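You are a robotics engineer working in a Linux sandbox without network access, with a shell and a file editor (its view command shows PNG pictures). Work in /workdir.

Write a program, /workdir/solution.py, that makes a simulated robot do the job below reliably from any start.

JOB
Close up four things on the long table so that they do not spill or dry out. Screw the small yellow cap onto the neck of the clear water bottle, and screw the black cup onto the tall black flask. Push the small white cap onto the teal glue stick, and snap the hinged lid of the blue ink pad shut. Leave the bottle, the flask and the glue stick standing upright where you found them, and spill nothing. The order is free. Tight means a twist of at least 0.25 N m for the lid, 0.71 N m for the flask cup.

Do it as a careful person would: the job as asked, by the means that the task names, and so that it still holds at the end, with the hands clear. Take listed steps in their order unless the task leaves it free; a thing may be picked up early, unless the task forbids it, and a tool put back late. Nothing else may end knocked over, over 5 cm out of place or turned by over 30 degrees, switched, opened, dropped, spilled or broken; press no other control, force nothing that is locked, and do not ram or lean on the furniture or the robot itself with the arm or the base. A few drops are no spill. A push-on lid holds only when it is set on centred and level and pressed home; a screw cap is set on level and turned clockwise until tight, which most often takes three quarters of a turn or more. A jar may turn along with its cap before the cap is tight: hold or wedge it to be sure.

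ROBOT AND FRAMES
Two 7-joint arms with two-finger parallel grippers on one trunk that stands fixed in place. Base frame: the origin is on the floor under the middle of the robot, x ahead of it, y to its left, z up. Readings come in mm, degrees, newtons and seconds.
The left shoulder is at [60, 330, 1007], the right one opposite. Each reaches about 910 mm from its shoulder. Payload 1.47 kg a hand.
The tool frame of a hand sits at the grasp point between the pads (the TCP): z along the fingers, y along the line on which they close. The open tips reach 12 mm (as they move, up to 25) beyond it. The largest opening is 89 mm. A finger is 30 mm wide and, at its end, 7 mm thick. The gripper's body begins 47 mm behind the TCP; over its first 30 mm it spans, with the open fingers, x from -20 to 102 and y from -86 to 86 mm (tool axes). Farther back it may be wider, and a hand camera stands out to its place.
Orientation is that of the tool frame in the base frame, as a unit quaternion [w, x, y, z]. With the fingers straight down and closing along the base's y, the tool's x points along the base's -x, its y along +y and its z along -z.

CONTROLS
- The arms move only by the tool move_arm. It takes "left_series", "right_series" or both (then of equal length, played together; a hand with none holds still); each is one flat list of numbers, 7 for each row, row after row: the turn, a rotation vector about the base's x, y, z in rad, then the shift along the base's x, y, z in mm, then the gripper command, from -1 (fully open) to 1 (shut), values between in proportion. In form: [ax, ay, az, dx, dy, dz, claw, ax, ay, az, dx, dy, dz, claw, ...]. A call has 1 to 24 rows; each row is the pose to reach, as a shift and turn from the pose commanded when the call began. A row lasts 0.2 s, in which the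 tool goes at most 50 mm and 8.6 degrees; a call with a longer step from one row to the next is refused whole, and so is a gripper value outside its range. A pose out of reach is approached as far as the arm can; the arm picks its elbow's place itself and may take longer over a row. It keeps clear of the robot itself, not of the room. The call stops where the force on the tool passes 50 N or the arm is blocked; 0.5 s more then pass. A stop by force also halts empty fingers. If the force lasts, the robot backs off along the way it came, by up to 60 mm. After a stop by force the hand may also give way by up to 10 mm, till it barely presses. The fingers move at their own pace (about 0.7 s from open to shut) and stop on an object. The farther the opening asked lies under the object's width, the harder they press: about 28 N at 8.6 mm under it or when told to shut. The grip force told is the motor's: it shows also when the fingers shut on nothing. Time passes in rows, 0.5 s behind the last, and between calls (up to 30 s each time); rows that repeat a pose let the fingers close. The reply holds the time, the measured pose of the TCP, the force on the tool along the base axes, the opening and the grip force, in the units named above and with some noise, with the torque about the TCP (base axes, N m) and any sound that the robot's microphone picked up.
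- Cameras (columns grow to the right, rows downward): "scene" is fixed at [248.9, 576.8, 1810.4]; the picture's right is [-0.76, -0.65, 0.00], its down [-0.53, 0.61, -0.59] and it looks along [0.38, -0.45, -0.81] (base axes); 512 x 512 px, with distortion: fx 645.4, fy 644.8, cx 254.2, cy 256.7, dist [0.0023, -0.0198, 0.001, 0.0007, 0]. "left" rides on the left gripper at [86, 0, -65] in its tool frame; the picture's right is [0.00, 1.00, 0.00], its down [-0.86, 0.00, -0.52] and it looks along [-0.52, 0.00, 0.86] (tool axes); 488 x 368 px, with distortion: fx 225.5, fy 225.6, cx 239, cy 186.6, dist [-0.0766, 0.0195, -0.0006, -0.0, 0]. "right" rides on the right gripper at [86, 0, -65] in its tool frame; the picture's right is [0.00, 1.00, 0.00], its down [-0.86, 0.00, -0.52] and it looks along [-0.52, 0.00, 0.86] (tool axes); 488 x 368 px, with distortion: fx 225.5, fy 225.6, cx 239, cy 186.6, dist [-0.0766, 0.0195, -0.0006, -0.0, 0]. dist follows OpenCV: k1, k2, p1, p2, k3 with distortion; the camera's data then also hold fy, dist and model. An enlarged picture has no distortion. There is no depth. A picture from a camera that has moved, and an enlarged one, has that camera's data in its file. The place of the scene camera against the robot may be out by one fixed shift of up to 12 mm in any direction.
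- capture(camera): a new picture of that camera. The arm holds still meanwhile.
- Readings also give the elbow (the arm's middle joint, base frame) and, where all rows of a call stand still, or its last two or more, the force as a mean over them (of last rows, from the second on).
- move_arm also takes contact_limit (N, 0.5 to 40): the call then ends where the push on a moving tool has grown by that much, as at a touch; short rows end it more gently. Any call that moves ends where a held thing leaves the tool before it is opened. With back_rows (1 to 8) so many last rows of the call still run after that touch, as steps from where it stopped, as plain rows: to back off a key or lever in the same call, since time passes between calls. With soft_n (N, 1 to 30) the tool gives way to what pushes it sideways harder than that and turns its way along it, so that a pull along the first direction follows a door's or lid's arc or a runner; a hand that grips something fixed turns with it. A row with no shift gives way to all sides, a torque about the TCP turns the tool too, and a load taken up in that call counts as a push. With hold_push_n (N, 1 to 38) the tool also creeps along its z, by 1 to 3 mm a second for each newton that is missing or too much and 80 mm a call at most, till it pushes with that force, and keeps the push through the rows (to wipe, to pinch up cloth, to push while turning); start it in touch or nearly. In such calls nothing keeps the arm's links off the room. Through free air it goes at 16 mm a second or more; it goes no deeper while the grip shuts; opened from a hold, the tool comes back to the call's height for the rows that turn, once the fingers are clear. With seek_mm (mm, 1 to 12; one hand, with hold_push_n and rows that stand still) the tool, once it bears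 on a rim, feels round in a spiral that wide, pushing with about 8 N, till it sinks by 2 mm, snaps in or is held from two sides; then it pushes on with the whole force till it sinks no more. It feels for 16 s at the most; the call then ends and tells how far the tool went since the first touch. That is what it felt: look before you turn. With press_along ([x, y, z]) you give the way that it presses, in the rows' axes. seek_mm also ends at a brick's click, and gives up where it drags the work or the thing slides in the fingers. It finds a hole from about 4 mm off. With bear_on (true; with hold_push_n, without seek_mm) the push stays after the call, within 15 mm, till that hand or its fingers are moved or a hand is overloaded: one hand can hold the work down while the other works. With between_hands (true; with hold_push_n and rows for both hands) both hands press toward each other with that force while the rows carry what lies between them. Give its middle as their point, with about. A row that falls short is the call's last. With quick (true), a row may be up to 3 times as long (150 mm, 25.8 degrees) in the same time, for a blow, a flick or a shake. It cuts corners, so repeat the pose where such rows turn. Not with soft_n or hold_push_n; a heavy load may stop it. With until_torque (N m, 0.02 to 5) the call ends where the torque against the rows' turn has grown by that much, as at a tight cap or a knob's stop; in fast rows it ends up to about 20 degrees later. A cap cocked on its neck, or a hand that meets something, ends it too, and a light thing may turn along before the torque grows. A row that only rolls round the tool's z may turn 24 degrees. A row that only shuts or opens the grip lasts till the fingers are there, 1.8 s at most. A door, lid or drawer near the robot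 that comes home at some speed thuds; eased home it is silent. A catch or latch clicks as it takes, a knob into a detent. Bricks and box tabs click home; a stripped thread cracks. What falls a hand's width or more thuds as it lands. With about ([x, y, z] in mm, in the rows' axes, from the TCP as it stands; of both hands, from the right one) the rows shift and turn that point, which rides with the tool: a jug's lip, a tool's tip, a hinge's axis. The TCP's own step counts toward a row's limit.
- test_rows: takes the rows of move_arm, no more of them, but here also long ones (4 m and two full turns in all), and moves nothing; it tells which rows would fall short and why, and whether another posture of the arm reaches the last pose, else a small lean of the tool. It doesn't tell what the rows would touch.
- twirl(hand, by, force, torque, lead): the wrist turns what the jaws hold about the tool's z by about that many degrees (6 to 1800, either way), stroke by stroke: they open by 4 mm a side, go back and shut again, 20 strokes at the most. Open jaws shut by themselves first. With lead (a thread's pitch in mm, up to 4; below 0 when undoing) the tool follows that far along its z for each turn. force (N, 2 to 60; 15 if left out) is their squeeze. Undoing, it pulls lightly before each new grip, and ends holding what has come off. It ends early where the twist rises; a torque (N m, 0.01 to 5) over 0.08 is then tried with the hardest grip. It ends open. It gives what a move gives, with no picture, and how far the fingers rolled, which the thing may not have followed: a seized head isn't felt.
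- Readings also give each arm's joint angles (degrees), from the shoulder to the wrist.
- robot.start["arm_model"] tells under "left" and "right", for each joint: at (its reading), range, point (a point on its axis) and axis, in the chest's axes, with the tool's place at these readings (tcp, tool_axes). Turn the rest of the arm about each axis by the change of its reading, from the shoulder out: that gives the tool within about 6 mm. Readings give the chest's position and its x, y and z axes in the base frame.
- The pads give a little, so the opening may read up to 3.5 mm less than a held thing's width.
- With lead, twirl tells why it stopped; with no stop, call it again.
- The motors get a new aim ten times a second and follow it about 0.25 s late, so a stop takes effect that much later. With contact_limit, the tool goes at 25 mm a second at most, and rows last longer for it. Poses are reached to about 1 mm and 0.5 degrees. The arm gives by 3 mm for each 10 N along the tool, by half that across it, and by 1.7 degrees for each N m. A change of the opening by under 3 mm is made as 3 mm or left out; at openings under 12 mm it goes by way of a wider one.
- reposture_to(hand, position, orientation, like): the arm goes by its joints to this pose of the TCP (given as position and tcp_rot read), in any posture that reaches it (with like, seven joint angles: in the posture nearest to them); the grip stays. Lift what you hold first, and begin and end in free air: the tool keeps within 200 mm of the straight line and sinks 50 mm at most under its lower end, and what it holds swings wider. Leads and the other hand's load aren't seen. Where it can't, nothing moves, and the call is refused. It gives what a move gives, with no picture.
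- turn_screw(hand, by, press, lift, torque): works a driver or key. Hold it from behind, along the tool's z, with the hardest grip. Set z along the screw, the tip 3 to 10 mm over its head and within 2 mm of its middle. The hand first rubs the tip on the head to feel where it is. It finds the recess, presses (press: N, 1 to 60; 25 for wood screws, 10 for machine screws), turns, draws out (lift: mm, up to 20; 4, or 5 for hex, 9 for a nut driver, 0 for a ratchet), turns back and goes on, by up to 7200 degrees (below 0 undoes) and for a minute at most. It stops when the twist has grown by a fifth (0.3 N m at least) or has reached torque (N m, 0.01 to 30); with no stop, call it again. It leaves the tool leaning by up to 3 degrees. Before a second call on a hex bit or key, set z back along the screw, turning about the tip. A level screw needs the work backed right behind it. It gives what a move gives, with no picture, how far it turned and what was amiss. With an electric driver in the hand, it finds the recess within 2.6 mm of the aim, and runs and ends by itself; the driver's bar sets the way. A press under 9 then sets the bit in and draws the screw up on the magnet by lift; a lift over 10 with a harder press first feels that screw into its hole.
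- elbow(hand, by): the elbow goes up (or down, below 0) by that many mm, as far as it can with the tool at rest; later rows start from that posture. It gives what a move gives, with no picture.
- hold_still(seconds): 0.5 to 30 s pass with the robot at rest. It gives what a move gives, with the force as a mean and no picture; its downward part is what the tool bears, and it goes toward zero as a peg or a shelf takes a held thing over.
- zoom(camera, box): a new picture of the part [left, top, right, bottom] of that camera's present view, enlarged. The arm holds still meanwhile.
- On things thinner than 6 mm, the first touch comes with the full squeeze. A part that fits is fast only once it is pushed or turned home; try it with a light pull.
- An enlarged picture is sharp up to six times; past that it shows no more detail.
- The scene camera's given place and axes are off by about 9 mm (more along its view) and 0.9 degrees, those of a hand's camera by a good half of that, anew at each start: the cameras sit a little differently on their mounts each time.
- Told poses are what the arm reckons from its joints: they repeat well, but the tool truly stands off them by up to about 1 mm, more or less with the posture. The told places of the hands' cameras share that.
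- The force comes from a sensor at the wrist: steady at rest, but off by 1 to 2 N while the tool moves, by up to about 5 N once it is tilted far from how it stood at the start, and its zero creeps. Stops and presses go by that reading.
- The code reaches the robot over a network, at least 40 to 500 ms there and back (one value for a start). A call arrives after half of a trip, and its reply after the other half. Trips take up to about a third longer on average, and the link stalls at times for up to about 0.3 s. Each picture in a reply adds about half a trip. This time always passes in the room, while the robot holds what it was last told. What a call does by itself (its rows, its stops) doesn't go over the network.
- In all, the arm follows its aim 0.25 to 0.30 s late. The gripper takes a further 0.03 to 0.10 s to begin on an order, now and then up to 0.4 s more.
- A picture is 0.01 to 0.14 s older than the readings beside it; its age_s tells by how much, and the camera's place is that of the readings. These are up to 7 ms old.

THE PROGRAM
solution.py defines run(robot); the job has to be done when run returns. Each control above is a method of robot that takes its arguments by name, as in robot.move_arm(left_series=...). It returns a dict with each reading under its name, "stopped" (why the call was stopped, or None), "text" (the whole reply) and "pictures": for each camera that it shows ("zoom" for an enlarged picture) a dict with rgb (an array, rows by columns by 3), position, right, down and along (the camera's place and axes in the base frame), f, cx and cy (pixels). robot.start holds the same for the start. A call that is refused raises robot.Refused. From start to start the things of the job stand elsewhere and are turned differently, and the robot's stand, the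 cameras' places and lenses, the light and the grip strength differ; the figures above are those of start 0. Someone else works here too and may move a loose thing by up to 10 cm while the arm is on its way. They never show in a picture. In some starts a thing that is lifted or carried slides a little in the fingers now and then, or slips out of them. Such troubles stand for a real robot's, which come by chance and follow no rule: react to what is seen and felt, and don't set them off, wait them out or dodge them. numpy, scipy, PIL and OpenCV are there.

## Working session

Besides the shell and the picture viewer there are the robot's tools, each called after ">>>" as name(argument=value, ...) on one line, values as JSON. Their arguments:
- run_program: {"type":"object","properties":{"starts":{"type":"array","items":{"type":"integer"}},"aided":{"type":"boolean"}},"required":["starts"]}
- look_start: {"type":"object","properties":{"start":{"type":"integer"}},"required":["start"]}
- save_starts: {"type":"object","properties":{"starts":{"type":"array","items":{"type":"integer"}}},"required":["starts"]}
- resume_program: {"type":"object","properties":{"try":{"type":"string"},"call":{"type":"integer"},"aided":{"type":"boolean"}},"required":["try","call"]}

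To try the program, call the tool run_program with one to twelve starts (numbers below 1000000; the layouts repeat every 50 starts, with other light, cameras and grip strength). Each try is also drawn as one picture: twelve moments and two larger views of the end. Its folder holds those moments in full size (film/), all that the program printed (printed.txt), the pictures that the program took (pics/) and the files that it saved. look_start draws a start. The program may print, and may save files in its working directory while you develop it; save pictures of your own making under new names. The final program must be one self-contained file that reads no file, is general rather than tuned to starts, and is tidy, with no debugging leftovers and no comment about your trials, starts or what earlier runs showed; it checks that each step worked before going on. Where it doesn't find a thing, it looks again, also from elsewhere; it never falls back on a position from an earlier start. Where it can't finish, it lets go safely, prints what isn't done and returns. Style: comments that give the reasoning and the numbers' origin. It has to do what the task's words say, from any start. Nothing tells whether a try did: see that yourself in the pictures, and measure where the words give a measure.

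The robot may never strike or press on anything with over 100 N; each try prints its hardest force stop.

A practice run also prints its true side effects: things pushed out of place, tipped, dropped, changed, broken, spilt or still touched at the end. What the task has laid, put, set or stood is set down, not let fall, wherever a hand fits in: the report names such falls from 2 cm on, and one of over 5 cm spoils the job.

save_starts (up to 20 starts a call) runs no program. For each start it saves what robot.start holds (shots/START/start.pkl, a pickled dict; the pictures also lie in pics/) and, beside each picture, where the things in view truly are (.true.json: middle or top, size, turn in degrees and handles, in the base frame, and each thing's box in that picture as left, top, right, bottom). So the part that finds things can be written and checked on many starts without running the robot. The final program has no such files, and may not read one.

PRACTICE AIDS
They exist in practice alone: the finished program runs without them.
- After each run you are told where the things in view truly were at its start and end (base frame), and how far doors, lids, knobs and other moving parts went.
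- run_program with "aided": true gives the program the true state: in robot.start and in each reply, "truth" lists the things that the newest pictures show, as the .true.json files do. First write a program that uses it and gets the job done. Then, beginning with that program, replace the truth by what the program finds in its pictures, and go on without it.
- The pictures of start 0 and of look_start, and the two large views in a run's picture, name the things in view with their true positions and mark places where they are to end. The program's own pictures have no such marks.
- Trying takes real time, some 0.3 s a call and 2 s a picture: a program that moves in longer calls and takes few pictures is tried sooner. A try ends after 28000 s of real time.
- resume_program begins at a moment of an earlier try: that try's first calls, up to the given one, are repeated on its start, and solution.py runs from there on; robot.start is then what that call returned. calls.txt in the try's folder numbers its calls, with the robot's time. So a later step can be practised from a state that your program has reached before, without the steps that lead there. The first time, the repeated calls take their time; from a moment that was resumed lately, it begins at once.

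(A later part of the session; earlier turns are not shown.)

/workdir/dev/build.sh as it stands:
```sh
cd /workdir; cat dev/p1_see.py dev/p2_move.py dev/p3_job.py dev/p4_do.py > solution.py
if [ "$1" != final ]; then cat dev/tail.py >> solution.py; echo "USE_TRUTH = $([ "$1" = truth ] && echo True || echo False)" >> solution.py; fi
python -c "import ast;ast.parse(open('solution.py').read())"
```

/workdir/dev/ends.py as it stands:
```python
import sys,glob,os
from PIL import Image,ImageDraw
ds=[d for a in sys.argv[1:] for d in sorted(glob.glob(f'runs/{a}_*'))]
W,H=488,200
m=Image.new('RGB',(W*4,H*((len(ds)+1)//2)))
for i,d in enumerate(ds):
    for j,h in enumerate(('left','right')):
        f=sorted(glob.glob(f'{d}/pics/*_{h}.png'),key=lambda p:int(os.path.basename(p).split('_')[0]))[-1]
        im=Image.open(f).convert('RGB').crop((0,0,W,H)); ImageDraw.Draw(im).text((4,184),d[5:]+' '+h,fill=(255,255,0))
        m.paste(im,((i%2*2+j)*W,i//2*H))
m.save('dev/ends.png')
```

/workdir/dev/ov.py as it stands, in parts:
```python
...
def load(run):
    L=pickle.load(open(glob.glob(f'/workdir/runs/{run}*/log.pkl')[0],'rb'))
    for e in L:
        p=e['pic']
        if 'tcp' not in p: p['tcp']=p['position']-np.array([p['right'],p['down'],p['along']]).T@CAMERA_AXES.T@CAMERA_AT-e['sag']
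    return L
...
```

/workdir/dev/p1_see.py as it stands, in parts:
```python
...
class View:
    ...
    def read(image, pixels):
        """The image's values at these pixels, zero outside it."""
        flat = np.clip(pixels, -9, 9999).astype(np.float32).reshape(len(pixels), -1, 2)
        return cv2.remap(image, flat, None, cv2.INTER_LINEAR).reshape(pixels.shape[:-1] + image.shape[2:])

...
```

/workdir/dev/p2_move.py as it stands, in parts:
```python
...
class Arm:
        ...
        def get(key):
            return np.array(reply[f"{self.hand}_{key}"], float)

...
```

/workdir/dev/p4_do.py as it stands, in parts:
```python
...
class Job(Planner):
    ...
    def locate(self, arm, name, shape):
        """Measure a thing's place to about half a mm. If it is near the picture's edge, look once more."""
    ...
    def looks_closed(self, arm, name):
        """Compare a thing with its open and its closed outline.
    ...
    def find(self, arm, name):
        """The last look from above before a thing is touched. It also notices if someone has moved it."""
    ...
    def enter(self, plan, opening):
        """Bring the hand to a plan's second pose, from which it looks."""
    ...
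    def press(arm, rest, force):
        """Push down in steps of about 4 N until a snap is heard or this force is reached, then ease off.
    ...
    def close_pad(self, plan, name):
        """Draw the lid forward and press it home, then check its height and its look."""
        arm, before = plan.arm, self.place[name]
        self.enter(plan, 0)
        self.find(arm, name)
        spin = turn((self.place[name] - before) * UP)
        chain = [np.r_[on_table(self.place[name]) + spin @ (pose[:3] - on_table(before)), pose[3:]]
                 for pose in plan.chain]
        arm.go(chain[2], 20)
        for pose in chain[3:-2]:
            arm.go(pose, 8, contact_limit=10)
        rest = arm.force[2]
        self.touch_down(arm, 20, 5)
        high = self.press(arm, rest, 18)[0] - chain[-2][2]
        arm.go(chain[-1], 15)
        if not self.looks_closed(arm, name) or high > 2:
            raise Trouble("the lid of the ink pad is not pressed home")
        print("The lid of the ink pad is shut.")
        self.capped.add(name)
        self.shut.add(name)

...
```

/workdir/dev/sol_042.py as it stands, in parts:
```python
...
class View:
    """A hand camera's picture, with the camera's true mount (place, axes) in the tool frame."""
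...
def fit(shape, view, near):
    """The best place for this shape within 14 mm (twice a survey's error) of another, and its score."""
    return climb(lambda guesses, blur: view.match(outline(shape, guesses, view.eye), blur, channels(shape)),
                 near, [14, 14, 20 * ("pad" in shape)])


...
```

```bash
cd /workdir && head -5 runs/043_start109/calls.txt | cut -c1-300; ls runs/043_start109/pics | grep png | tr '\n' ' '; echo; grep -n -i -E "left the tool|stopped" runs/043_start109/calls.txt | cut -c1-200 | head -40; cat dev/x_peek.py
```

```text
1 3.2 s move_arm
2 3.3 s capture
3 11.4 s move_arm
4 11.5 s capture
5 17.9 s move_arm
000_left.png 000_right.png 000_scene.png 002_left.png 005_right.png 014_left.png 015_right.png 021_zoom.png 047_zoom.png 053_left.png 055_right.png 061_zoom.png 078_left.png 079_right.png 082_left.png 085_right.png 093_zoom.png 099_left.png 100_right.png 106_zoom.png 121_left.png 122_right.png 128_zoom.png 143_left.png 144_right.png 150_zoom.png 164_left.png 165_right.png 170_zoom.png 183_zoom.png 184_zoom.png 190_zoom.png 199_zoom.png 200_zoom.png 206_left.png 207_right.png 212_zoom.png 246_left.png 247_right.png 252_zoom.png 262_zoom.png 280_left.png 281_right.png 284_left.png 287_right.png 293_zoom.png 304_zoom.png 323_left.png 324_right.png 327_left.png 330_right.png 336_zoom.png 345_zoom.png 364_left.png 365_right.png 370_zoom.png 378_zoom.png 389_left.png 390_right.png 395_zoom.png 410_left.png 411_right.png 416_zoom.png 430_left.png 431_right.png 436_zoom.png 445_zoom.png 464_left.png 465_right.png 470_zoom.png 478_zoom.png 499_left.png 500_right.png 502_left.png 505_right.png 509_left.png 512_right.png 518_zoom.png 547_left.png 548_right.png 550_left.png 553_right.png 556_left.png 559_right.png 566_zoom.png 587_left.png 588_right.png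 591_left.png 594_right.png 597_left.png 600_right.png 606_zoom.png 607_zoom.png 615_zoom.png 626_zoom.png 627_zoom.png 677_left.png 678_right.png 680_left.png 683_right.png 686_left.png 689_right.png 695_zoom.png 718_left.png 719_right.png 721_left.png 724_right.png 727_left.png 730_right.png 
import numpy as np
def show(r, tag):
    print(tag, 't', r.get('time'), 'stopped', r.get('stopped'), 'heard', r.get('heard'))
    for h in ('left', 'right'):
        print('  ', h, r.get(h+'_position'), 'F', r.get(h+'_wrist_force'), 'T', r.get(h+'_wrist_torque'), 'gap', r.get(h+'_finger_gap'), r.get(h+'_finger_force'))
    for t in r.get('truth') or []:
        if t['name'] in ('lid', 'water bottle'): print('  ', t['name'], t['centre'], t.get('tilt'))
def run(robot):
    show(robot.start, 'start')
    r = robot.capture(camera='left'); show(r, 'cap')
    r = robot.capture(camera='scene'); show(r, 'cap')
    print(' ' * 3000)
```

View /workdir/runs/043_start109/film.png

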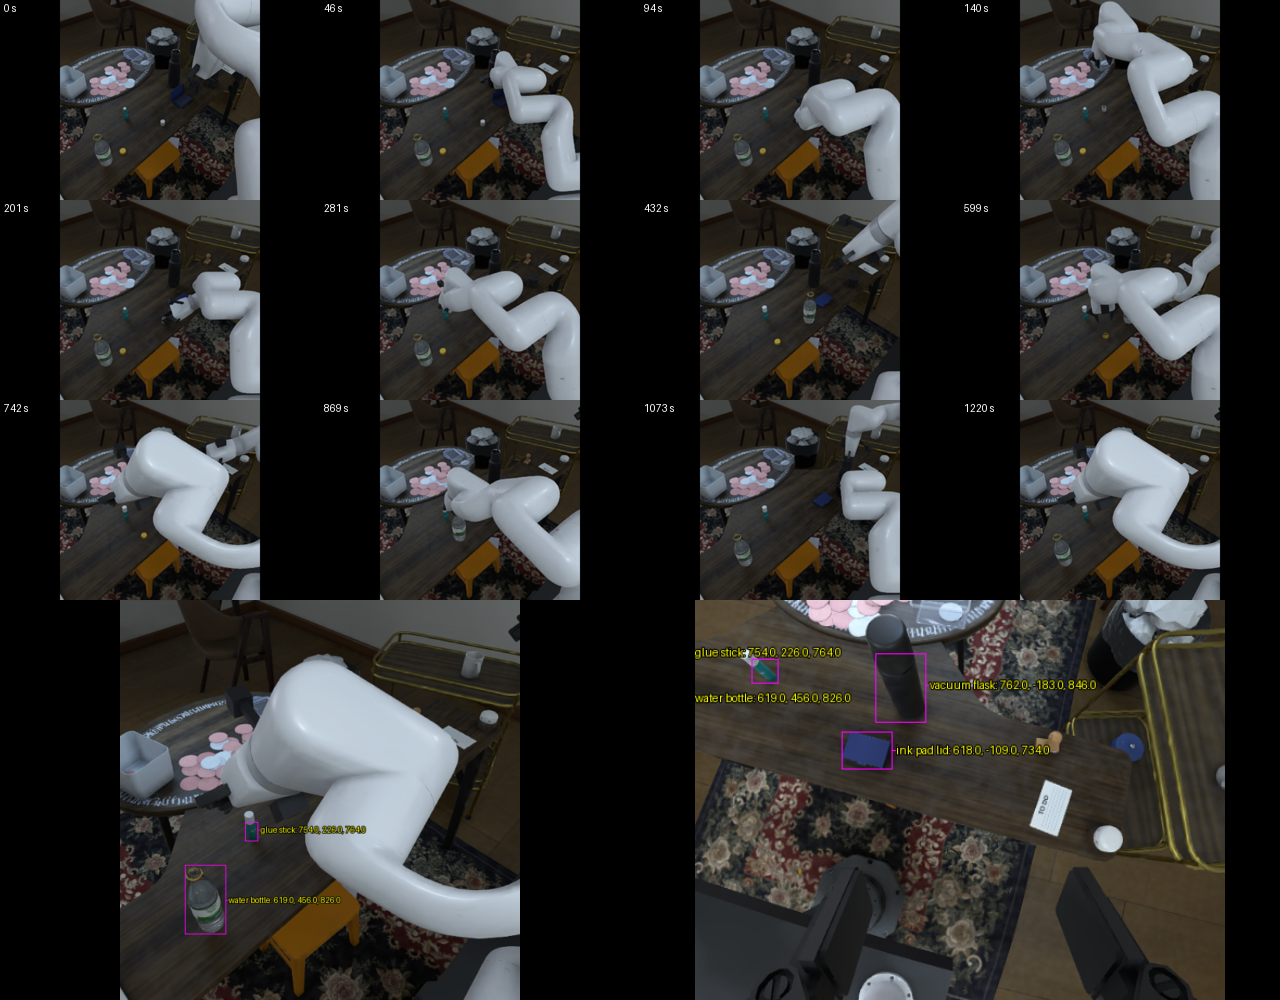

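```bash
cd /workdir && python - <<'E'
rows=[l.split() for l in open('runs/043_start109/calls.txt')]
ab={'move_arm':'m','capture':'C','zoom':'Z','reposture_to':'R','test_rows':'t','hold_still':'h'}
s=''
for r in rows[195:480]:
    k=ab.get(r[3],r[3])
    if k=='R': s+='\n'
    s+=f"{r[0]}{k}({float(r[1]):.0f}) " if k in 'RZt' else k
print(s)
E
ls runs/043_start109/pics | grep -v png | head -5; cat runs/043_start109/pics/262_zoom.json 2>/dev/null | head -40 | tr -d '\n ' | cut -c1-600
```

```text
mmmmmmmmmmmm
208R(372) CC
211R(376) m213t(378) m215Z(380) mmmm
220R(390) m222t(392) m224Z(395) mmm228t(402) mmmmmm
235R(416) mmmm
240R(427) CCmCmmCm
249R(446) m251t(448) m253Z(451) mmmmm
259R(463) m261t(464) m263Z(467) mmmm268t(476) mmmmmm
275R(492) mmmm
280R(503) CCmCmmCm
289R(523) m291t(524) m293Z(527) mmm
297R(536) m299t(539) m301Z(541) mmm305t(549) mmmmmmm
313R(563) mmmm
318R(573) CC
321R(578) m323t(580) m325Z(582) mmm
329R(591) m331t(593) m333Z(596) mmm
337R(605) mmmm
342R(615) CC
345R(620) m347t(622) m349Z(625) mmmmmmmmmmmm
362R(654) CC
365R(659) m367t(660) m369Z(663) mmmmmmmmmmm
381R(690) CC
384R(695) m386t(696) m388Z(699) mmm
392R(708) m394t(711) m396Z(714) mmm400t(722) mmmmmmm
408R(735) mmmm
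413R(746) CC
416R(751) m418t(752) m420Z(755) mmm
424R(765) m426t(767) m428Z(770) mmmm433t(779) mmmmmmmm
442R(797) mmmm
447R(807) CCmCmmCmmCmmCm
462R(843) m464t(845) m466Z(847) mmmmmmmmmmmmmm
000_left.json
000_right.json
000_scene.json
002_left.json
005_right.json
{"position":[688.1,379.7,881.6],"right":[0.0733,-0.9973,-0.0041],"down":[-0.8532,-0.0648,0.5175],"along":[-0.5163,-0.0345,-0.8557],"f":1127.1,"cx":211.1,"cy":247.1,"age_s":0.052}
```

```bash
cd /workdir && cat > solution.py <<'E'
import numpy as np
def show(r, tag):
    print(tag, 't', r.get('time'), 'stopped', r.get('stopped'), 'heard', r.get('heard'))
    for h in ('left',):
        print('  ', h, r.get(h+'_position'), r.get(h+'_tcp_rot'), 'F', r.get(h+'_wrist_force'), 'gap', r.get(h+'_finger_gap'), r.get(h+'_finger_force'))
    for t in r.get('truth') or []:
        if t['name'] in ('lid', 'water bottle'): print('  ', t['name'], t['centre'], t.get('tilt'))
def run(robot):
    show(robot.start, 'start')
    r = robot.capture(camera='left'); show(r, 'cap')
    r = robot.capture(camera='scene'); show(r, 'cap')
E
```

```text
(no output)
```

>>> resume_program(try="043_start109", call=437, aided=true)

```text
start 109: the program ran to its end; ended at 788 s after 2 calls; force stops 0; side effects: water/cap on the floor; water was pushed out of place; water is still touched; picture: runs/044_start109/film.png
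truly, at the start (base frame, mm): water bottle middle [618.0, 455.0, 826.0], turned -87.0 degrees; vacuum flask middle [763.0, -184.0, 846.0], turned -82.0 degrees; glue stick middle [753.0, 226.0, 764.0], turned -85.0 degrees; ink pad lid middle [667.0, -110.0, 764.0], turned to 100.0 degrees (shut 0.0, open 174.0)
truly, at the end (base frame, mm): water bottle middle [577.0, 61.0, 827.0], turned -91.0 degrees; vacuum flask middle [763.0, -184.0, 846.0], turned -82.0 degrees; glue stick middle [754.0, 226.0, 764.0], turned -85.0 degrees; ink pad lid middle [618.0, -109.0, 734.0], turned to -0.0 degrees (shut 0.0, open 174.0); ink pad middle [619.0, -109.0, 725.0], turned -90.0 degrees; glue stick cap middle [754.0, 226.0, 803.0], turned -150.0 degrees; card disc middle [967.0, 32.0, 723.0], turned -92.0 degrees; card disc middle [982.0, 87.0, 722.0], turned 109.0 degrees; card disc middle [980.0, 138.0, 721.0], turned 78.0 degrees; card disc middle [993.0, 7.0, 721.0], turned 92.0 degrees; card disc middle [988.0, 167.0, 723.0], turned 19.0 degrees
truly, parts that move: ink pad lid turns from 0 (shut) to 174 (open) degrees: 100 at the start, -0 to 100 on the way, -0 at the end; kitchen scale tare button slides from 0 (shut) to 2 (open) mm: -0 at the start, -0 to -0 on the way, -0 at the end
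start t 787.8 stopped stopped in row 10 (left hand): the held thing left the tool; the commanded pose is now the measured one heard thud
   left [584.6, 176.3, 994.6] [-0.001, 0.961, -0.277, 0.001] F [0.5, 1.4, 0.3] gap 0.0 22.0
   water bottle [577.0, 61.0, 827.0] 0
cap t None stopped None heard None
   left None None F None gap None None
   water bottle [577.0, 61.0, 827.0] 0
cap t None stopped None heard None
   left None None F None gap None None
   water bottle [577.0, 61.0, 827.0] 0
```

>>> resume_program(try="043_start109", call=436, aided=true)

```text
start 109: the program ran to its end; ended at 786 s after 2 calls; force stops 0; side effects: water was pushed out of place; water is still touched; water/cap is still touched; picture: runs/045_start109/film.png
truly, at the start (base frame, mm): water bottle middle [618.0, 455.0, 826.0], turned -87.0 degrees; vacuum flask middle [763.0, -184.0, 846.0], turned -82.0 degrees; glue stick middle [753.0, 226.0, 764.0], turned -85.0 degrees; ink pad lid middle [667.0, -110.0, 764.0], turned to 100.0 degrees (shut 0.0, open 174.0)
truly, at the end (base frame, mm): water bottle middle [577.0, 61.0, 827.0], turned -91.0 degrees; vacuum flask middle [763.0, -184.0, 846.0], turned -82.0 degrees; glue stick middle [754.0, 226.0, 764.0], turned -85.0 degrees; ink pad lid middle [618.0, -109.0, 734.0], turned to -0.0 degrees (shut 0.0, open 174.0); lid middle [596.0, 234.0, 974.0], turned -142.0 degrees; ink pad middle [619.0, -109.0, 725.0], turned -90.0 degrees; glue stick cap middle [754.0, 226.0, 803.0], turned -150.0 degrees; card disc middle [967.0, 32.0, 723.0], turned -92.0 degrees; card disc middle [982.0, 87.0, 722.0], turned 109.0 degrees; card disc middle [980.0, 138.0, 721.0], turned 78.0 degrees; card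 disc middle [993.0, 7.0, 721.0], turned 92.0 degrees; flask cup middle [580.0, -371.0, 753.0], turned -90.0 degrees; card disc middle [988.0, 167.0, 723.0], turned 19.0 degrees
truly, parts that move: ink pad lid turns from 0 (shut) to 174 (open) degrees: 100 at the start, -0 to 100 on the way, -0 at the end; kitchen scale tare button slides from 0 (shut) to 2 (open) mm: -0 at the start, -0 to -0 on the way, -0 at the end
start t 785.4 stopped None heard None
   left [595.4, 235.7, 995.1] [0.001, 0.968, 0.251, -0.001] F [0.1, 1.2, 0.5] gap 31.6 27.6
   water bottle [577.0, 61.0, 827.0] 0
   lid [596.0, 234.0, 975.0] 0
cap t None stopped None heard None
   left None None F None gap None None
   water bottle [577.0, 61.0, 827.0] 0
   lid [596.0, 234.0, 974.0] 0
cap t None stopped None heard None
   left None None F None gap None None
   water bottle [577.0, 61.0, 827.0] 0
   lid [596.0, 234.0, 974.0] 0
```

```bash
cd /workdir && cp solution.py dev/x_peek2.py; head -3 dev/x_peek2.py; bash dev/build.sh final && cmp solution.py dev/sol_042.py && cmp solution.py runs/043_start109/solution.py && echo restored; python dev/ends.py 043; ls runs | tail -4
```

```text
import numpy as np
def show(r, tag):
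    print(tag, 't', r.get('time'), 'stopped', r.get('stopped'), 'heard', r.get('heard'))
restored
043_start119
043_start120
044_start109
045_start109
```

View /workdir/dev/ends.png

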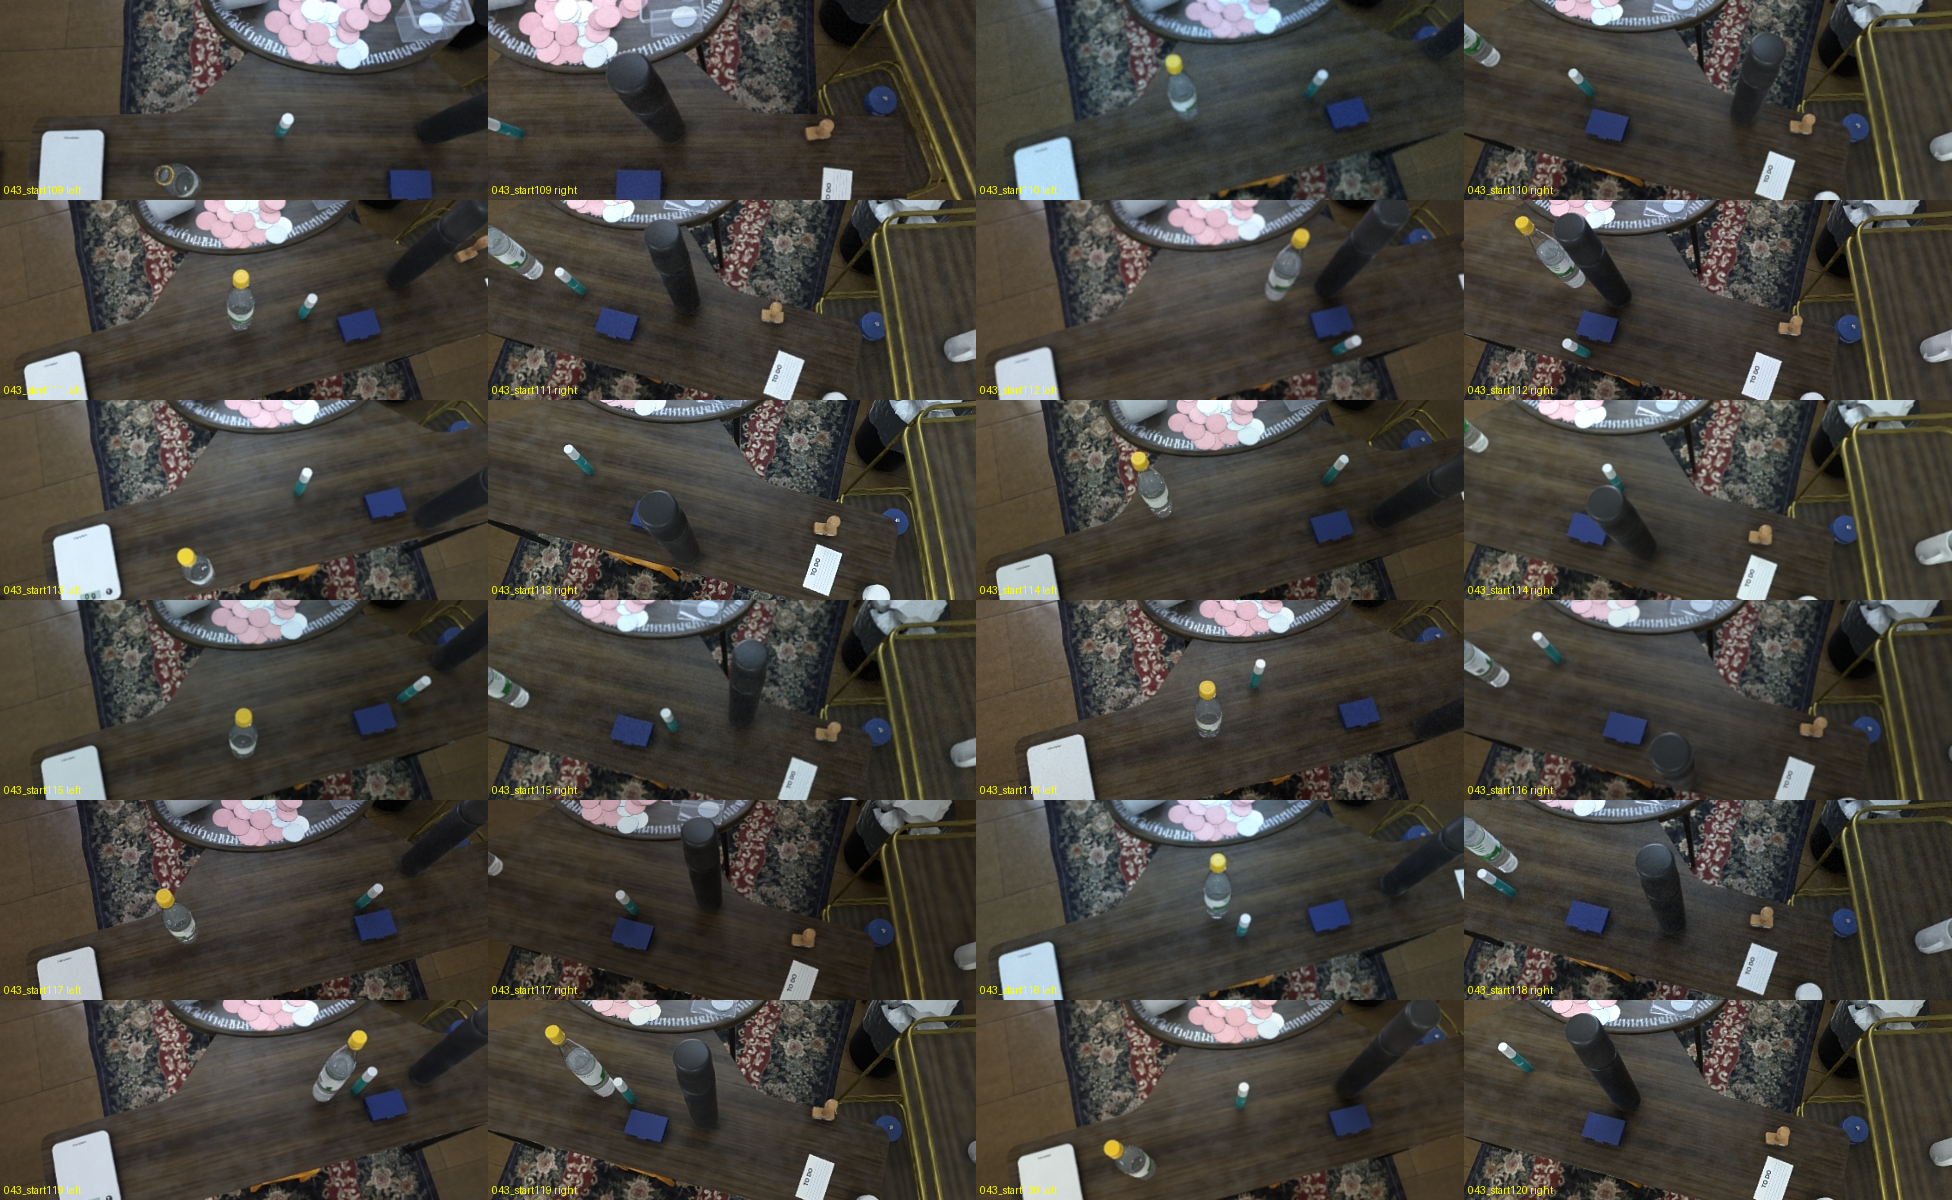

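```bash
cd /workdir && cat dev/mont.py | head -20; ls runs/043_start116/pics | grep png | head -18 | tr '\n' ' '; echo; sed -n 10,80p runs/043_start116/calls.txt | awk '{printf "%s:%s(%s) ", $1, substr($4,1,1), $2}'; echo; Z=$(ls runs/043_start116/pics/*zoom.png | head -4); python dev/mont.py dev/m.png 3 1.4 $Z runs/042_start104/pics/295_zoom.png runs/042_start104/pics/296_zoom.png
```

```text
import sys
from PIL import Image, ImageDraw
import numpy as np
out=sys.argv[1]; cols=int(sys.argv[2]); gain=float(sys.argv[3]); fs=sys.argv[4:]
ims=[Image.open(f).convert('RGB') for f in fs]
W=max(i.width for i in ims);H=max(i.height for i in ims)
im=Image.new('RGB',(W*cols,H*((len(ims)+cols-1)//cols)))
for k,i in enumerate(ims):
    a=(np.asarray(i)/255.)**gain
    i=Image.fromarray((a*255).astype('uint8')); ImageDraw.Draw(i).text((3,3),fs[k].split('/')[-1],fill='yellow')
    im.paste(i,(W*(k%cols),H*(k//cols)))
im.save(out)
000_left.png 000_right.png 000_scene.png 002_left.png 005_right.png 014_left.png 015_right.png 022_zoom.png 044_zoom.png 050_left.png 051_right.png 058_zoom.png 059_zoom.png 081_zoom.png 087_left.png 088_right.png 091_left.png 094_right.png 
10:r(24.2) 11:c(24.3) 12:c(24.5) 13:r(32.0) 14:m(34.7) 15:t(34.9) 16:m(37.1) 17:z(37.3) 18:m(39.2) 19:m(42.1) 20:m(44.1) 21:m(46.0) 22:m(47.8) 23:m(49.6) 24:m(51.6) 25:m(53.1) 26:m(55.6) 27:m(56.9) 28:m(58.2) 29:m(59.5) 30:m(60.7) 31:m(62.0) 32:m(63.3) 33:m(65.8) 34:z(65.9) 35:m(68.1) 36:m(70.2) 37:m(72.0) 38:r(74.1) 39:c(74.3) 40:c(74.5) 41:r(81.2) 42:m(83.9) 43:t(84.0) 44:m(86.3) 45:z(86.4) 46:z(86.8) 47:m(88.7) 48:m(91.6) 49:m(93.6) 50:m(95.5) 51:m(97.3) 52:m(99.0) 53:m(101.1) 54:m(102.6) 55:m(105.0) 56:m(106.3) 57:m(107.6) 58:m(108.9) 59:m(110.1) 60:m(111.4) 61:m(112.7) 62:m(115.1) 63:z(115.3) 64:m(117.5) 65:m(119.5)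 66:m(121.4) 67:r(123.5) 68:c(123.7) 69:c(123.9) 70:m(128.2) 71:c(128.3) 72:m(131.3) 73:m(134.1) 74:c(134.3) 75:m(137.2) 76:r(142.6) 77:m(145.2) 78:t(145.4) 79:m(148.1) 80:z(148.2) 
```

View /workdir/dev/m.png

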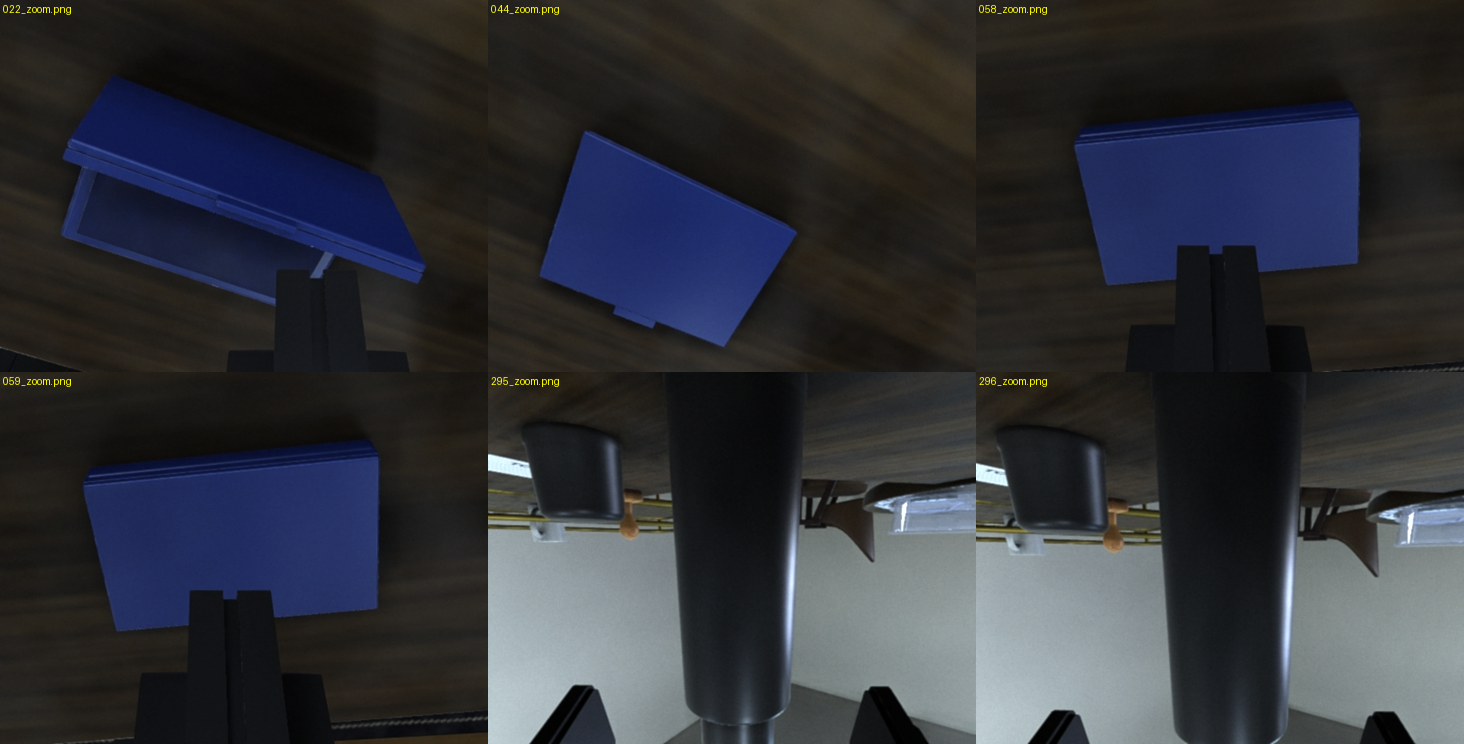

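```bash
cd /workdir && grep -v '^ *$' runs/041_start92/printed.txt | head -24 | cut -c1-220; echo; for s in 85 86 87 88 89 90 91 93 94 95 96; do grep -B4 "looks_closed pad" runs/041_start$s/printed.txt | grep -E "press" | cut -c1-140; done; echo; grep -v '^ *$' runs/041_start95/printed.txt | grep -B5 -A6 "not where" | cut -c1-200
```

```text
cal left [0.9, -2.8, 4.4] [-0.07 -0.27 -0.23] 0.51
cal right [2.2, 0.6, -3.4] [-0.35 -0.05  0.33] 0.53
#12 t22 survey pad 0.69[572, -60] bottle 0.27[474, 512] flask 0.42[724, -232] glue 0.69[664, 204] yellow 0.79[550, 420] cup 0.54[528, -304] white 0.64[530, 160]
STEP pad close_pad cost 0 r[27.8, 0.0, 0.0] n12
  #17 r locate pad q0.36 moved[-1.0, -0.0, -0.2] err[nan, nan]
  #26 move_arm stopped=stopped in row 8 (right hand): the force on the tool changed by as much as was asked; the commanded pose now lies on the row's line, as far along as t heard=thud
  #26 touch True at[547.6, -60.1, 760.3] F[0.3, 0.0, 0.0]
  #32 press (np.float64(759.9), False) at[547.6, -60.3, 760.6] F[-0.2, -0.2, 0.6]
  #34 looks_closed pad False
Trouble: the lid of the ink pad is not pressed home
#40 t71 survey pad 0.32[572, -58] bottle 0.12[474, 510] flask 0.38[724, -230] glue 0.60[664, 202] yellow 0.44[550, 418] cup 0.48[530, -304] white 0.57[530, 160]
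STEP glue close_glue cost 0 l[-19.9, 0.0, 0.0] l[-11.8, 0.0, 0.0] n0
  #45 l locate white q0.73 moved[-0.8, -0.1, 0.0] err[nan, nan]
  #49 grip white gap 23.9 f27.7 F[0.0, 0.3, 0.4]
  lifting [[530.0, 159.0, 768.0, -20.0], [541.0, 169.0, 768.0, -12.0], [541.0, 169.0, 876.0, -12.0], [603.0, 217.0, 876.0, -12.0], [603.0, 217.0, 876.0, -12.0]]
  #56 l locate glue top q0.78 moved[-1.5, -1.0, 0.0] err[nan, nan]
  #57 in_hand white q0.45 foot[-0.3, -0.0, 32.7] d[0.5, -0.2, 0.0, 0.2] None
  #57 feel_in white aim-true [nan, nan] yaw -12 tilt 0
  #60 touch True at[662.5, 203.2, 822.7] F[0.0, 0.3, 0.7]
     from [0.2, 0.4] to [0.4, 0.3] z 69.5 F[0.0, 0.3, 0.7]
  #61 in_hand white q0.43 foot[-0.3, -0.0, 32.7] d[0.4, -0.2, 0.1, 0.1] None
  #65 move_arm stopped=None heard=snap
  #66 press (np.float64(821.5), True) at[663.0, 202.8, 821.5] F[0.2, 0.4, 3.1]
  #69 looks_closed glue True

  #33 press (np.float64(762.8), False) at[642.0, -7.8, 763.4] F[0.7, -0.5, 3.4]
  #33 press (np.float64(764.1), False) at[642.7, -6.9, 764.2] F[0.1, -0.5, 3.8]
  #32 press (np.float64(759.8), False) at[598.6, -109.7, 760.3] F[0.3, 0.0, 1.1]
  #33 press (np.float64(762.9), False) at[641.5, -62.1, 763.6] F[-0.1, 0.9, 2.5]
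  #33 press (np.float64(763.2), False) at[641.1, -58.6, 763.6] F[0.0, 0.6, 3.0]
  #32 press (np.float64(759.9), False) at[597.5, -108.9, 760.2] F[0.1, 0.2, 1.0]
  #33 press (np.float64(762.3), False) at[640.8, -59.0, 762.9] F[-0.2, -0.1, 2.1]
  #33 press (np.float64(759.2), False) at[592.2, 34.8, 760.4] F[0.9, 0.1, 3.5]
  #34 press (np.float64(763.9), False) at[638.7, -55.1, 764.2] F[0.8, -0.1, 5.2]
  #33 press (np.float64(763.2), False) at[641.0, -64.4, 763.7] F[0.7, 0.4, 3.2]
  #32 press (np.float64(759.9), False) at[547.6, -60.3, 760.5] F[0.0, 0.6, 0.2]

  #135 bear F0 [-0.5, -0.3, -7.3, 0.06, -0.06, 0.02] dFz [0.1, 0.0, 0.0, -0.3, -0.1, 0.1, 0.3, -0.4, -0.2] dT [0.01, 0.07, 0.06, 0.02, 0.05, 0.05, 0.07, 0.05, 0.07]
  #136 touch True at[619.3, -180.4, 951.4] F[0.2, -0.1, -4.8]
#143 t282 survey pad 0.38[668, -60] bottle 0.41[640, 236] flask 0.32[622, -182] glue 0.34[658, 302] lying cup 0.21[632, -304] standing cup 0.27[630, -306] white 0.61[630, 160]
STEP flask close_screw cost 101 l[-27.4, 75.0, 180.0] r[-37.8, 0.0, 0.0] r[15.0, 0.0, 0.0] r[15.0, 0.0, 0.0] n0
  #149 l locate flask side q0.56 moved[1.3, 0.8, 0.0] err[nan, nan]
Trouble: the flask is not where it was
#156 t306 survey pad 0.37[668, -60] bottle 0.40[640, 236] flask 0.32[622, -182] glue 0.34[658, 302] lying cup 0.19[630, -312] standing cup 0.26[630, -308] white 0.60[630, 158]
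STEP flask close_screw cost 89 l[-57.4, 75.0, 180.0] r[-37.8, 0.0, 0.0] r[-25.0, 0.0, 0.0] r[15.0, 0.0, 0.0] n0
  #161 l locate flask side q0.55 moved[3.0, 1.1, 0.0] err[nan, nan]
  #164 grip flask gap 73.6 f28.5 F[0.4, 0.3, 0.1]
  #169 r examine standing cup [628.0, -308.0, 0.0] -> standing cup [630.0, -309.6, 0.0] q0.47 true [nan, nan, nan] None
  #175 grip cup gap 72.0 f28.1 F[0.2, 0.0, 0.2]
```

```bash
cd /workdir && grep -v '^ *$' runs/041_start92/printed.txt | grep -A8 "STEP pad" | tail -9 | cut -c1-160; cat > dev/t_pad.py <<'E'
import sys, glob, pickle, numpy as np
sys.path.insert(0, 'dev')
import importlib.util
spec = importlib.util.spec_from_file_location('s', sys.argv[1] if len(sys.argv) > 1 else 'dev/sol_042.py'); s = importlib.util.module_from_spec(spec); spec.loader.exec_module(s)
for f in sorted(glob.glob('runs/04[01]_*/log.pkl')) + sorted(glob.glob('runs/02[39]_*/log.pkl')):
    L = pickle.load(open(f, 'rb'))
    for i, e in enumerate(L):
        t = e.get('tag')
        if t and t[0] == 'locate' and t[1] == 'pad' and i + 1 < len(L):
            v0 = s.View(e['pic'], e['mount']); p, q = s.fit('pad', v0, t[3]); _, q2 = s.fit('shut pad', v0, p)
            e1 = L[i + 1]; v = s.View(e1['pic'], e1['mount'])
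            (po, o), (pc, c) = (s.fit(sh, v, p) for sh in ('pad', 'shut pad'))
            print(f.split('/')[1], e['hand'][0], p.round(0), f"before: open {q:.2f} shut {q2:.2f} | after: open {o:.2f} shut {c:.2f}", (po - p).round(1), (pc - p).round(1))
E
python dev/t_pad.py
```

```text
STEP pad close_pad cost 6 r[-2.2, 0.0, 0.0] n12
  #82 r locate pad q0.28 moved[-12.6, -0.6, -0.1] err[nan, nan]
  #91 touch True at[535.8, -59.9, 760.5] F[0.1, -0.5, 0.3]
  #97 press (np.float64(760.1), False) at[535.7, -60.3, 760.3] F[0.6, -0.2, 0.7]
  #99 looks_closed pad True
The lid of the ink pad is shut.
#111 t187 survey pad 0.68[572, -58] bottle 0.12[474, 510] flask 0.35[724, -230] glue 0.56[664, 202] yellow 0.43[550, 418] cup 0.47[530, -304] pad 0.73[572, -58]
STEP bottle shift cost 130 l[-23.4, 20.0, 0.0] n10
  #116 l locate bottle top q0.69 moved[1.5, -0.3, 0.0] err[nan, nan]
040_start61 l [619.  -4.  -0.] before: open 0.45 shut 0.43 | after: open 0.31 shut 0.83 [-2.2 -9.2 -1. ] [ 0.1 -8.2 -1. ]
040_start63 l [ 620. -109.   -0.] before: open 0.47 shut 0.44 | after: open 0.32 shut 0.84 [-2.2 -0.1  0.8] [ 0.3 -1.9 -0. ]
040_start71 r [ 569. -110.    1.] before: open 0.47 shut 0.50 | after: open 0.34 shut 0.84 [-2.7  1.8  0.2] [1.1 2.4 0.3]
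040_start77 l [620. -11.   0.] before: open 0.44 shut 0.36 | after: open 0.35 shut 0.79 [-1.7 -1.8  0.5] [ 0.8 -0.2  0.1]
040_start79 l [619. -11.   0.] before: open 0.43 shut 0.43 | after: open 0.33 shut 0.82 [-2.5 -1.8 -0.8] [ 0.  -0.5  0.1]
040_start80 r [ 620. -111.   -0.] before: open 0.47 shut 0.45 | after: open 0.28 shut 0.80 [-0.6 -0.6  0.7] [1.5 1.1 0.4]
041_start85 l [670. -10.  -0.] before: open 0.47 shut 0.47 | after: open 0.38 shut 0.84 [-2.4 -1.8 -0.8] [-0.2 -0.7 -0.4]
041_start86 l [671.  -9.   0.] before: open 0.44 shut 0.44 | after: open 0.32 shut 0.83 [-1.2 -3.2 -0.2] [ 1.4 -1.4 -0.2]
041_start87 r [ 621. -110.    0.] before: open 0.35 shut 0.36 | after: open 0.37 shut 0.58 [-5.3 -2.6 -1.4] [ 2.   0.4 -0.2]
041_start88 r [670. -60.   0.] before: open 0.52 shut 0.48 | after: open 0.30 shut 0.82 [-2.6  1.9  0.3] [ 0.1  0.5 -0.1]
041_start89 r [670. -61.   0.] before: open 0.47 shut 0.41 | after: open 0.34 shut 0.83 [-1.6  0.1 -0.5] [1.2 1.7 0. ]
041_start90 r [ 621. -110.    0.] before: open 0.38 shut 0.35 | after: open 0.38 shut 0.57 [-4.2 -2.2 -0.6] [ 2.9  1.2 -0. ]
041_start91 r [670. -62.   0.] before: open 0.50 shut 0.42 | after: open 0.33 shut 0.83 [-0.5  1.1  0.1] [2.1 2.6 0. ]
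041_start92 r [571. -60.  -0.] before: open 0.36 shut 0.37 | after: open 0.48 shut 0.60 [-5.3 -3.   0.1] [ 2.1  0.2 -0.2]
041_start92 r [558. -61.  -0.] before: open 0.26 shut 0.54 | after: open 0.28 shut 0.54 [ 0.3  0.1 -0. ] [14.3  1.5 -0.2]
041_start93 l [619. -10.  -0.] before: open 0.49 shut 0.49 | after: open 0.26 shut 0.80 [-2.3 -8.   1. ] [-1.2 -1.5  0.8]
041_start94 l [670. -60.  -0.] before: open 0.46 shut 0.45 | after: open 0.29 shut 0.81 [-2.1 -1.5 -0.4] [-2.8  0.7 -0.1]
041_start95 r [670. -61.   0.] before: open 0.48 shut 0.51 | after: open 0.28 shut 0.77 [-2.1  3.1  0.9] [0.  1.2 0.2]
041_start96 r [571. -60.   0.] before: open 0.38 shut 0.32 | after: open 0.36 shut 0.59 [-4.5  1.6  0.2] [2.1 1.1 0.1]Traceback (most recent call last):
  File "/workdir/dev/t_pad.py", line 10, in <module>
    v0 = s.View(e['pic'], e['mount']); p, q = s.fit('pad', v0, t[3]); _, q2 = s.fit('shut pad', v0, p)
  File "/workdir/dev/sol_042.py", line 140, in __init__
    self.tcp, self.tool = picture["tcp"], Rotation.from_matrix(told @ CAMERA_AXES.T).as_matrix()
                          ~~~~~~~^^^^^^^
KeyError: 'tcp'
```

```bash
cd /workdir && mkdir -p dev/bak4 && cp dev/p[1-4]_*.py dev/bak4/ && python - <<'E'
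p='dev/p4_do.py'; s=open(p).read()
old='''        self.enter(plan, 0)
        self.find(arm, name)
        spin ='''
new='''        self.enter(plan, 0)
        down = self.setbacks[name] and self.looks_closed(arm, name)  # On a further go, it may lack only the press.
        self.locate(arm, name, "shut pad" if down else "pad")
        spin ='''
assert s.count(old)==1
open(p,'w').write(s.replace(old,new))
E
bash dev/build.sh log && awk 'length>120' dev/p4_do.py
```

```text
(no output)
```

>>> run_program(starts=[92,116], aided=true)

```text
start 92: the program ran to its end; ended at 682 s after 396 calls; force stops 0; side effects: none; picture: runs/046_start92/film.png
truly, at the start (base frame, mm): water bottle middle [476.0, 512.0, 826.0], turned 97.0 degrees; vacuum flask middle [723.0, -231.0, 846.0], turned 53.0 degrees; glue stick middle [663.0, 203.0, 764.0], turned -177.0 degrees; ink pad lid middle [617.0, -60.0, 764.0], turned to 100.0 degrees (shut 0.0, open 174.0)
truly, at the end (base frame, mm): water bottle middle [476.0, 511.0, 826.0], turned 97.0 degrees; vacuum flask middle [724.0, -232.0, 846.0], turned 53.0 degrees; glue stick middle [664.0, 202.0, 764.0], turned -178.0 degrees; ink pad lid middle [572.0, -59.0, 734.0], turned to -0.0 degrees (shut 0.0, open 174.0); lid middle [476.0, 511.0, 930.0], turned -87.0 degrees
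truly, parts that move: ink pad lid turns from 0 (shut) to 174 (open) degrees: 100 at the start, -0 to 100 on the way, -0 at the end; kitchen scale tare button slides from 0 (shut) to 2 (open) mm: -0 at the start, -0 to -0 on the way, -0 at the end; dial turns from 0 (shut) to 355 (open) degrees: 0 at the start, 0 to 0 on the way, 0 at the end

start 116: the program ran to its end; ended at 799 s after 429 calls; force stops 0; side effects: none; picture: runs/046_start116/film.png
truly, at the start (base frame, mm): water bottle middle [634.0, 330.0, 826.0], turned -161.0 degrees; vacuum flask middle [483.0, -301.0, 846.0], turned -6.0 degrees; glue stick middle [735.0, 168.0, 764.0], turned 97.0 degrees; ink pad lid middle [617.0, -110.0, 764.0], turned to 100.0 degrees (shut 0.0, open 174.0); ink pad middle [570.0, -110.0, 725.0], turned -90.0 degrees
truly, at the end (base frame, mm): water bottle middle [633.0, 331.0, 826.0], turned -164.0 degrees; vacuum flask middle [483.0, -300.0, 846.0], turned -16.0 degrees; glue stick middle [736.0, 167.0, 764.0], turned 96.0 degrees; ink pad lid middle [572.0, -109.0, 734.0], turned to -0.0 degrees (shut 0.0, open 174.0); flask cup middle [483.0, -300.0, 952.0], turned -92.0 degrees; lid middle [633.0, 331.0, 930.0], turned 113.0 degrees
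truly, parts that move: ink pad lid turns from 0 (shut) to 174 (open) degrees: 100 at the start, -0 to 100 on the way, -0 at the end; kitchen scale tare button slides from 0 (shut) to 2 (open) mm: -0 at the start, -0 to -0 on the way, -0 at the end; dial turns from 0 (shut) to 355 (open) degrees: 0 at the start, 0 to 0 on the way, 0 at the end
```

```bash
cd /workdir && for s in 92 116; do echo == $s; grep -v '^ *$' runs/046_start$s/printed.txt | grep -E "pad|Trouble|All four|Not done|Traceback|press " | grep -v survey | cut -c1-150; done; bash dev/build.sh final; cp solution.py dev/sol_047.py; diff solution.py dev/sol_042.py
```

```text
== 92
STEP pad close_pad cost 0 r[27.8, 0.0, 0.0] n12
  #17 r locate pad q0.36 moved[-1.2, 0.0, -0.2] err[0.8, 0.0]
  #32 press (np.float64(760.1), False) at[548.3, -59.8, 760.5] F[0.3, -0.2, 0.1]
  #34 looks_closed pad False
Trouble: the lid of the ink pad is not pressed home
  #78 press (np.float64(821.8), True) at[663.4, 201.5, 822.1] F[1.0, 0.3, 2.2]
STEP pad close_pad cost 6 r[-2.1, 0.0, 0.0] n12
  #93 looks_closed pad True
  #94 r locate shut pad q0.54 moved[0.4, 0.1, -0.2] err[0.2, 0.1]
  #109 press (np.float64(759.8), False) at[548.0, -60.0, 760.5] F[-0.5, -0.1, 1.3]
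  #111 looks_closed pad True
The lid of the ink pad is shut.
All four are closed and in their places.
== 116
STEP pad close_pad cost 0 r[23.2, 0.0, 0.0] n12
  #17 r locate pad q0.34 moved[-3.2, 0.2, 0.4] err[0.8, 0.2]
  #32 press (np.float64(760.0), False) at[548.5, -109.7, 761.5] F[0.1, 0.1, 0.2]
  #34 looks_closed pad False
Trouble: the lid of the ink pad is not pressed home
STEP pad close_pad cost 6 r[-6.7, 0.0, 0.0] n12
  #45 looks_closed pad True
  #46 r locate shut pad q0.56 moved[2.0, 0.4, -0.3] err[0.8, -0.3]
  #61 press (np.float64(760.1), False) at[549.5, -109.9, 761.1] F[-0.2, -0.5, -0.3]
  #63 looks_closed pad True
The lid of the ink pad is shut.
  #118 press (np.float64(822.0), True) at[736.3, 168.0, 821.9] F[0.2, 0.6, 2.7]
Trouble: stopped in row 11 (left hand): the held thing left the tool; the commanded pose is now the measured one
Trouble: the yellow cap is upturned, otherwise than it seemed
All four are closed and in their places.
1464,1465c1464
<         down = self.setbacks[name] and self.looks_closed(arm, name)  # On a further go, it may lack only the press.
<         self.locate(arm, name, "shut pad" if down else "pad")
---
>         self.find(arm, name)
```

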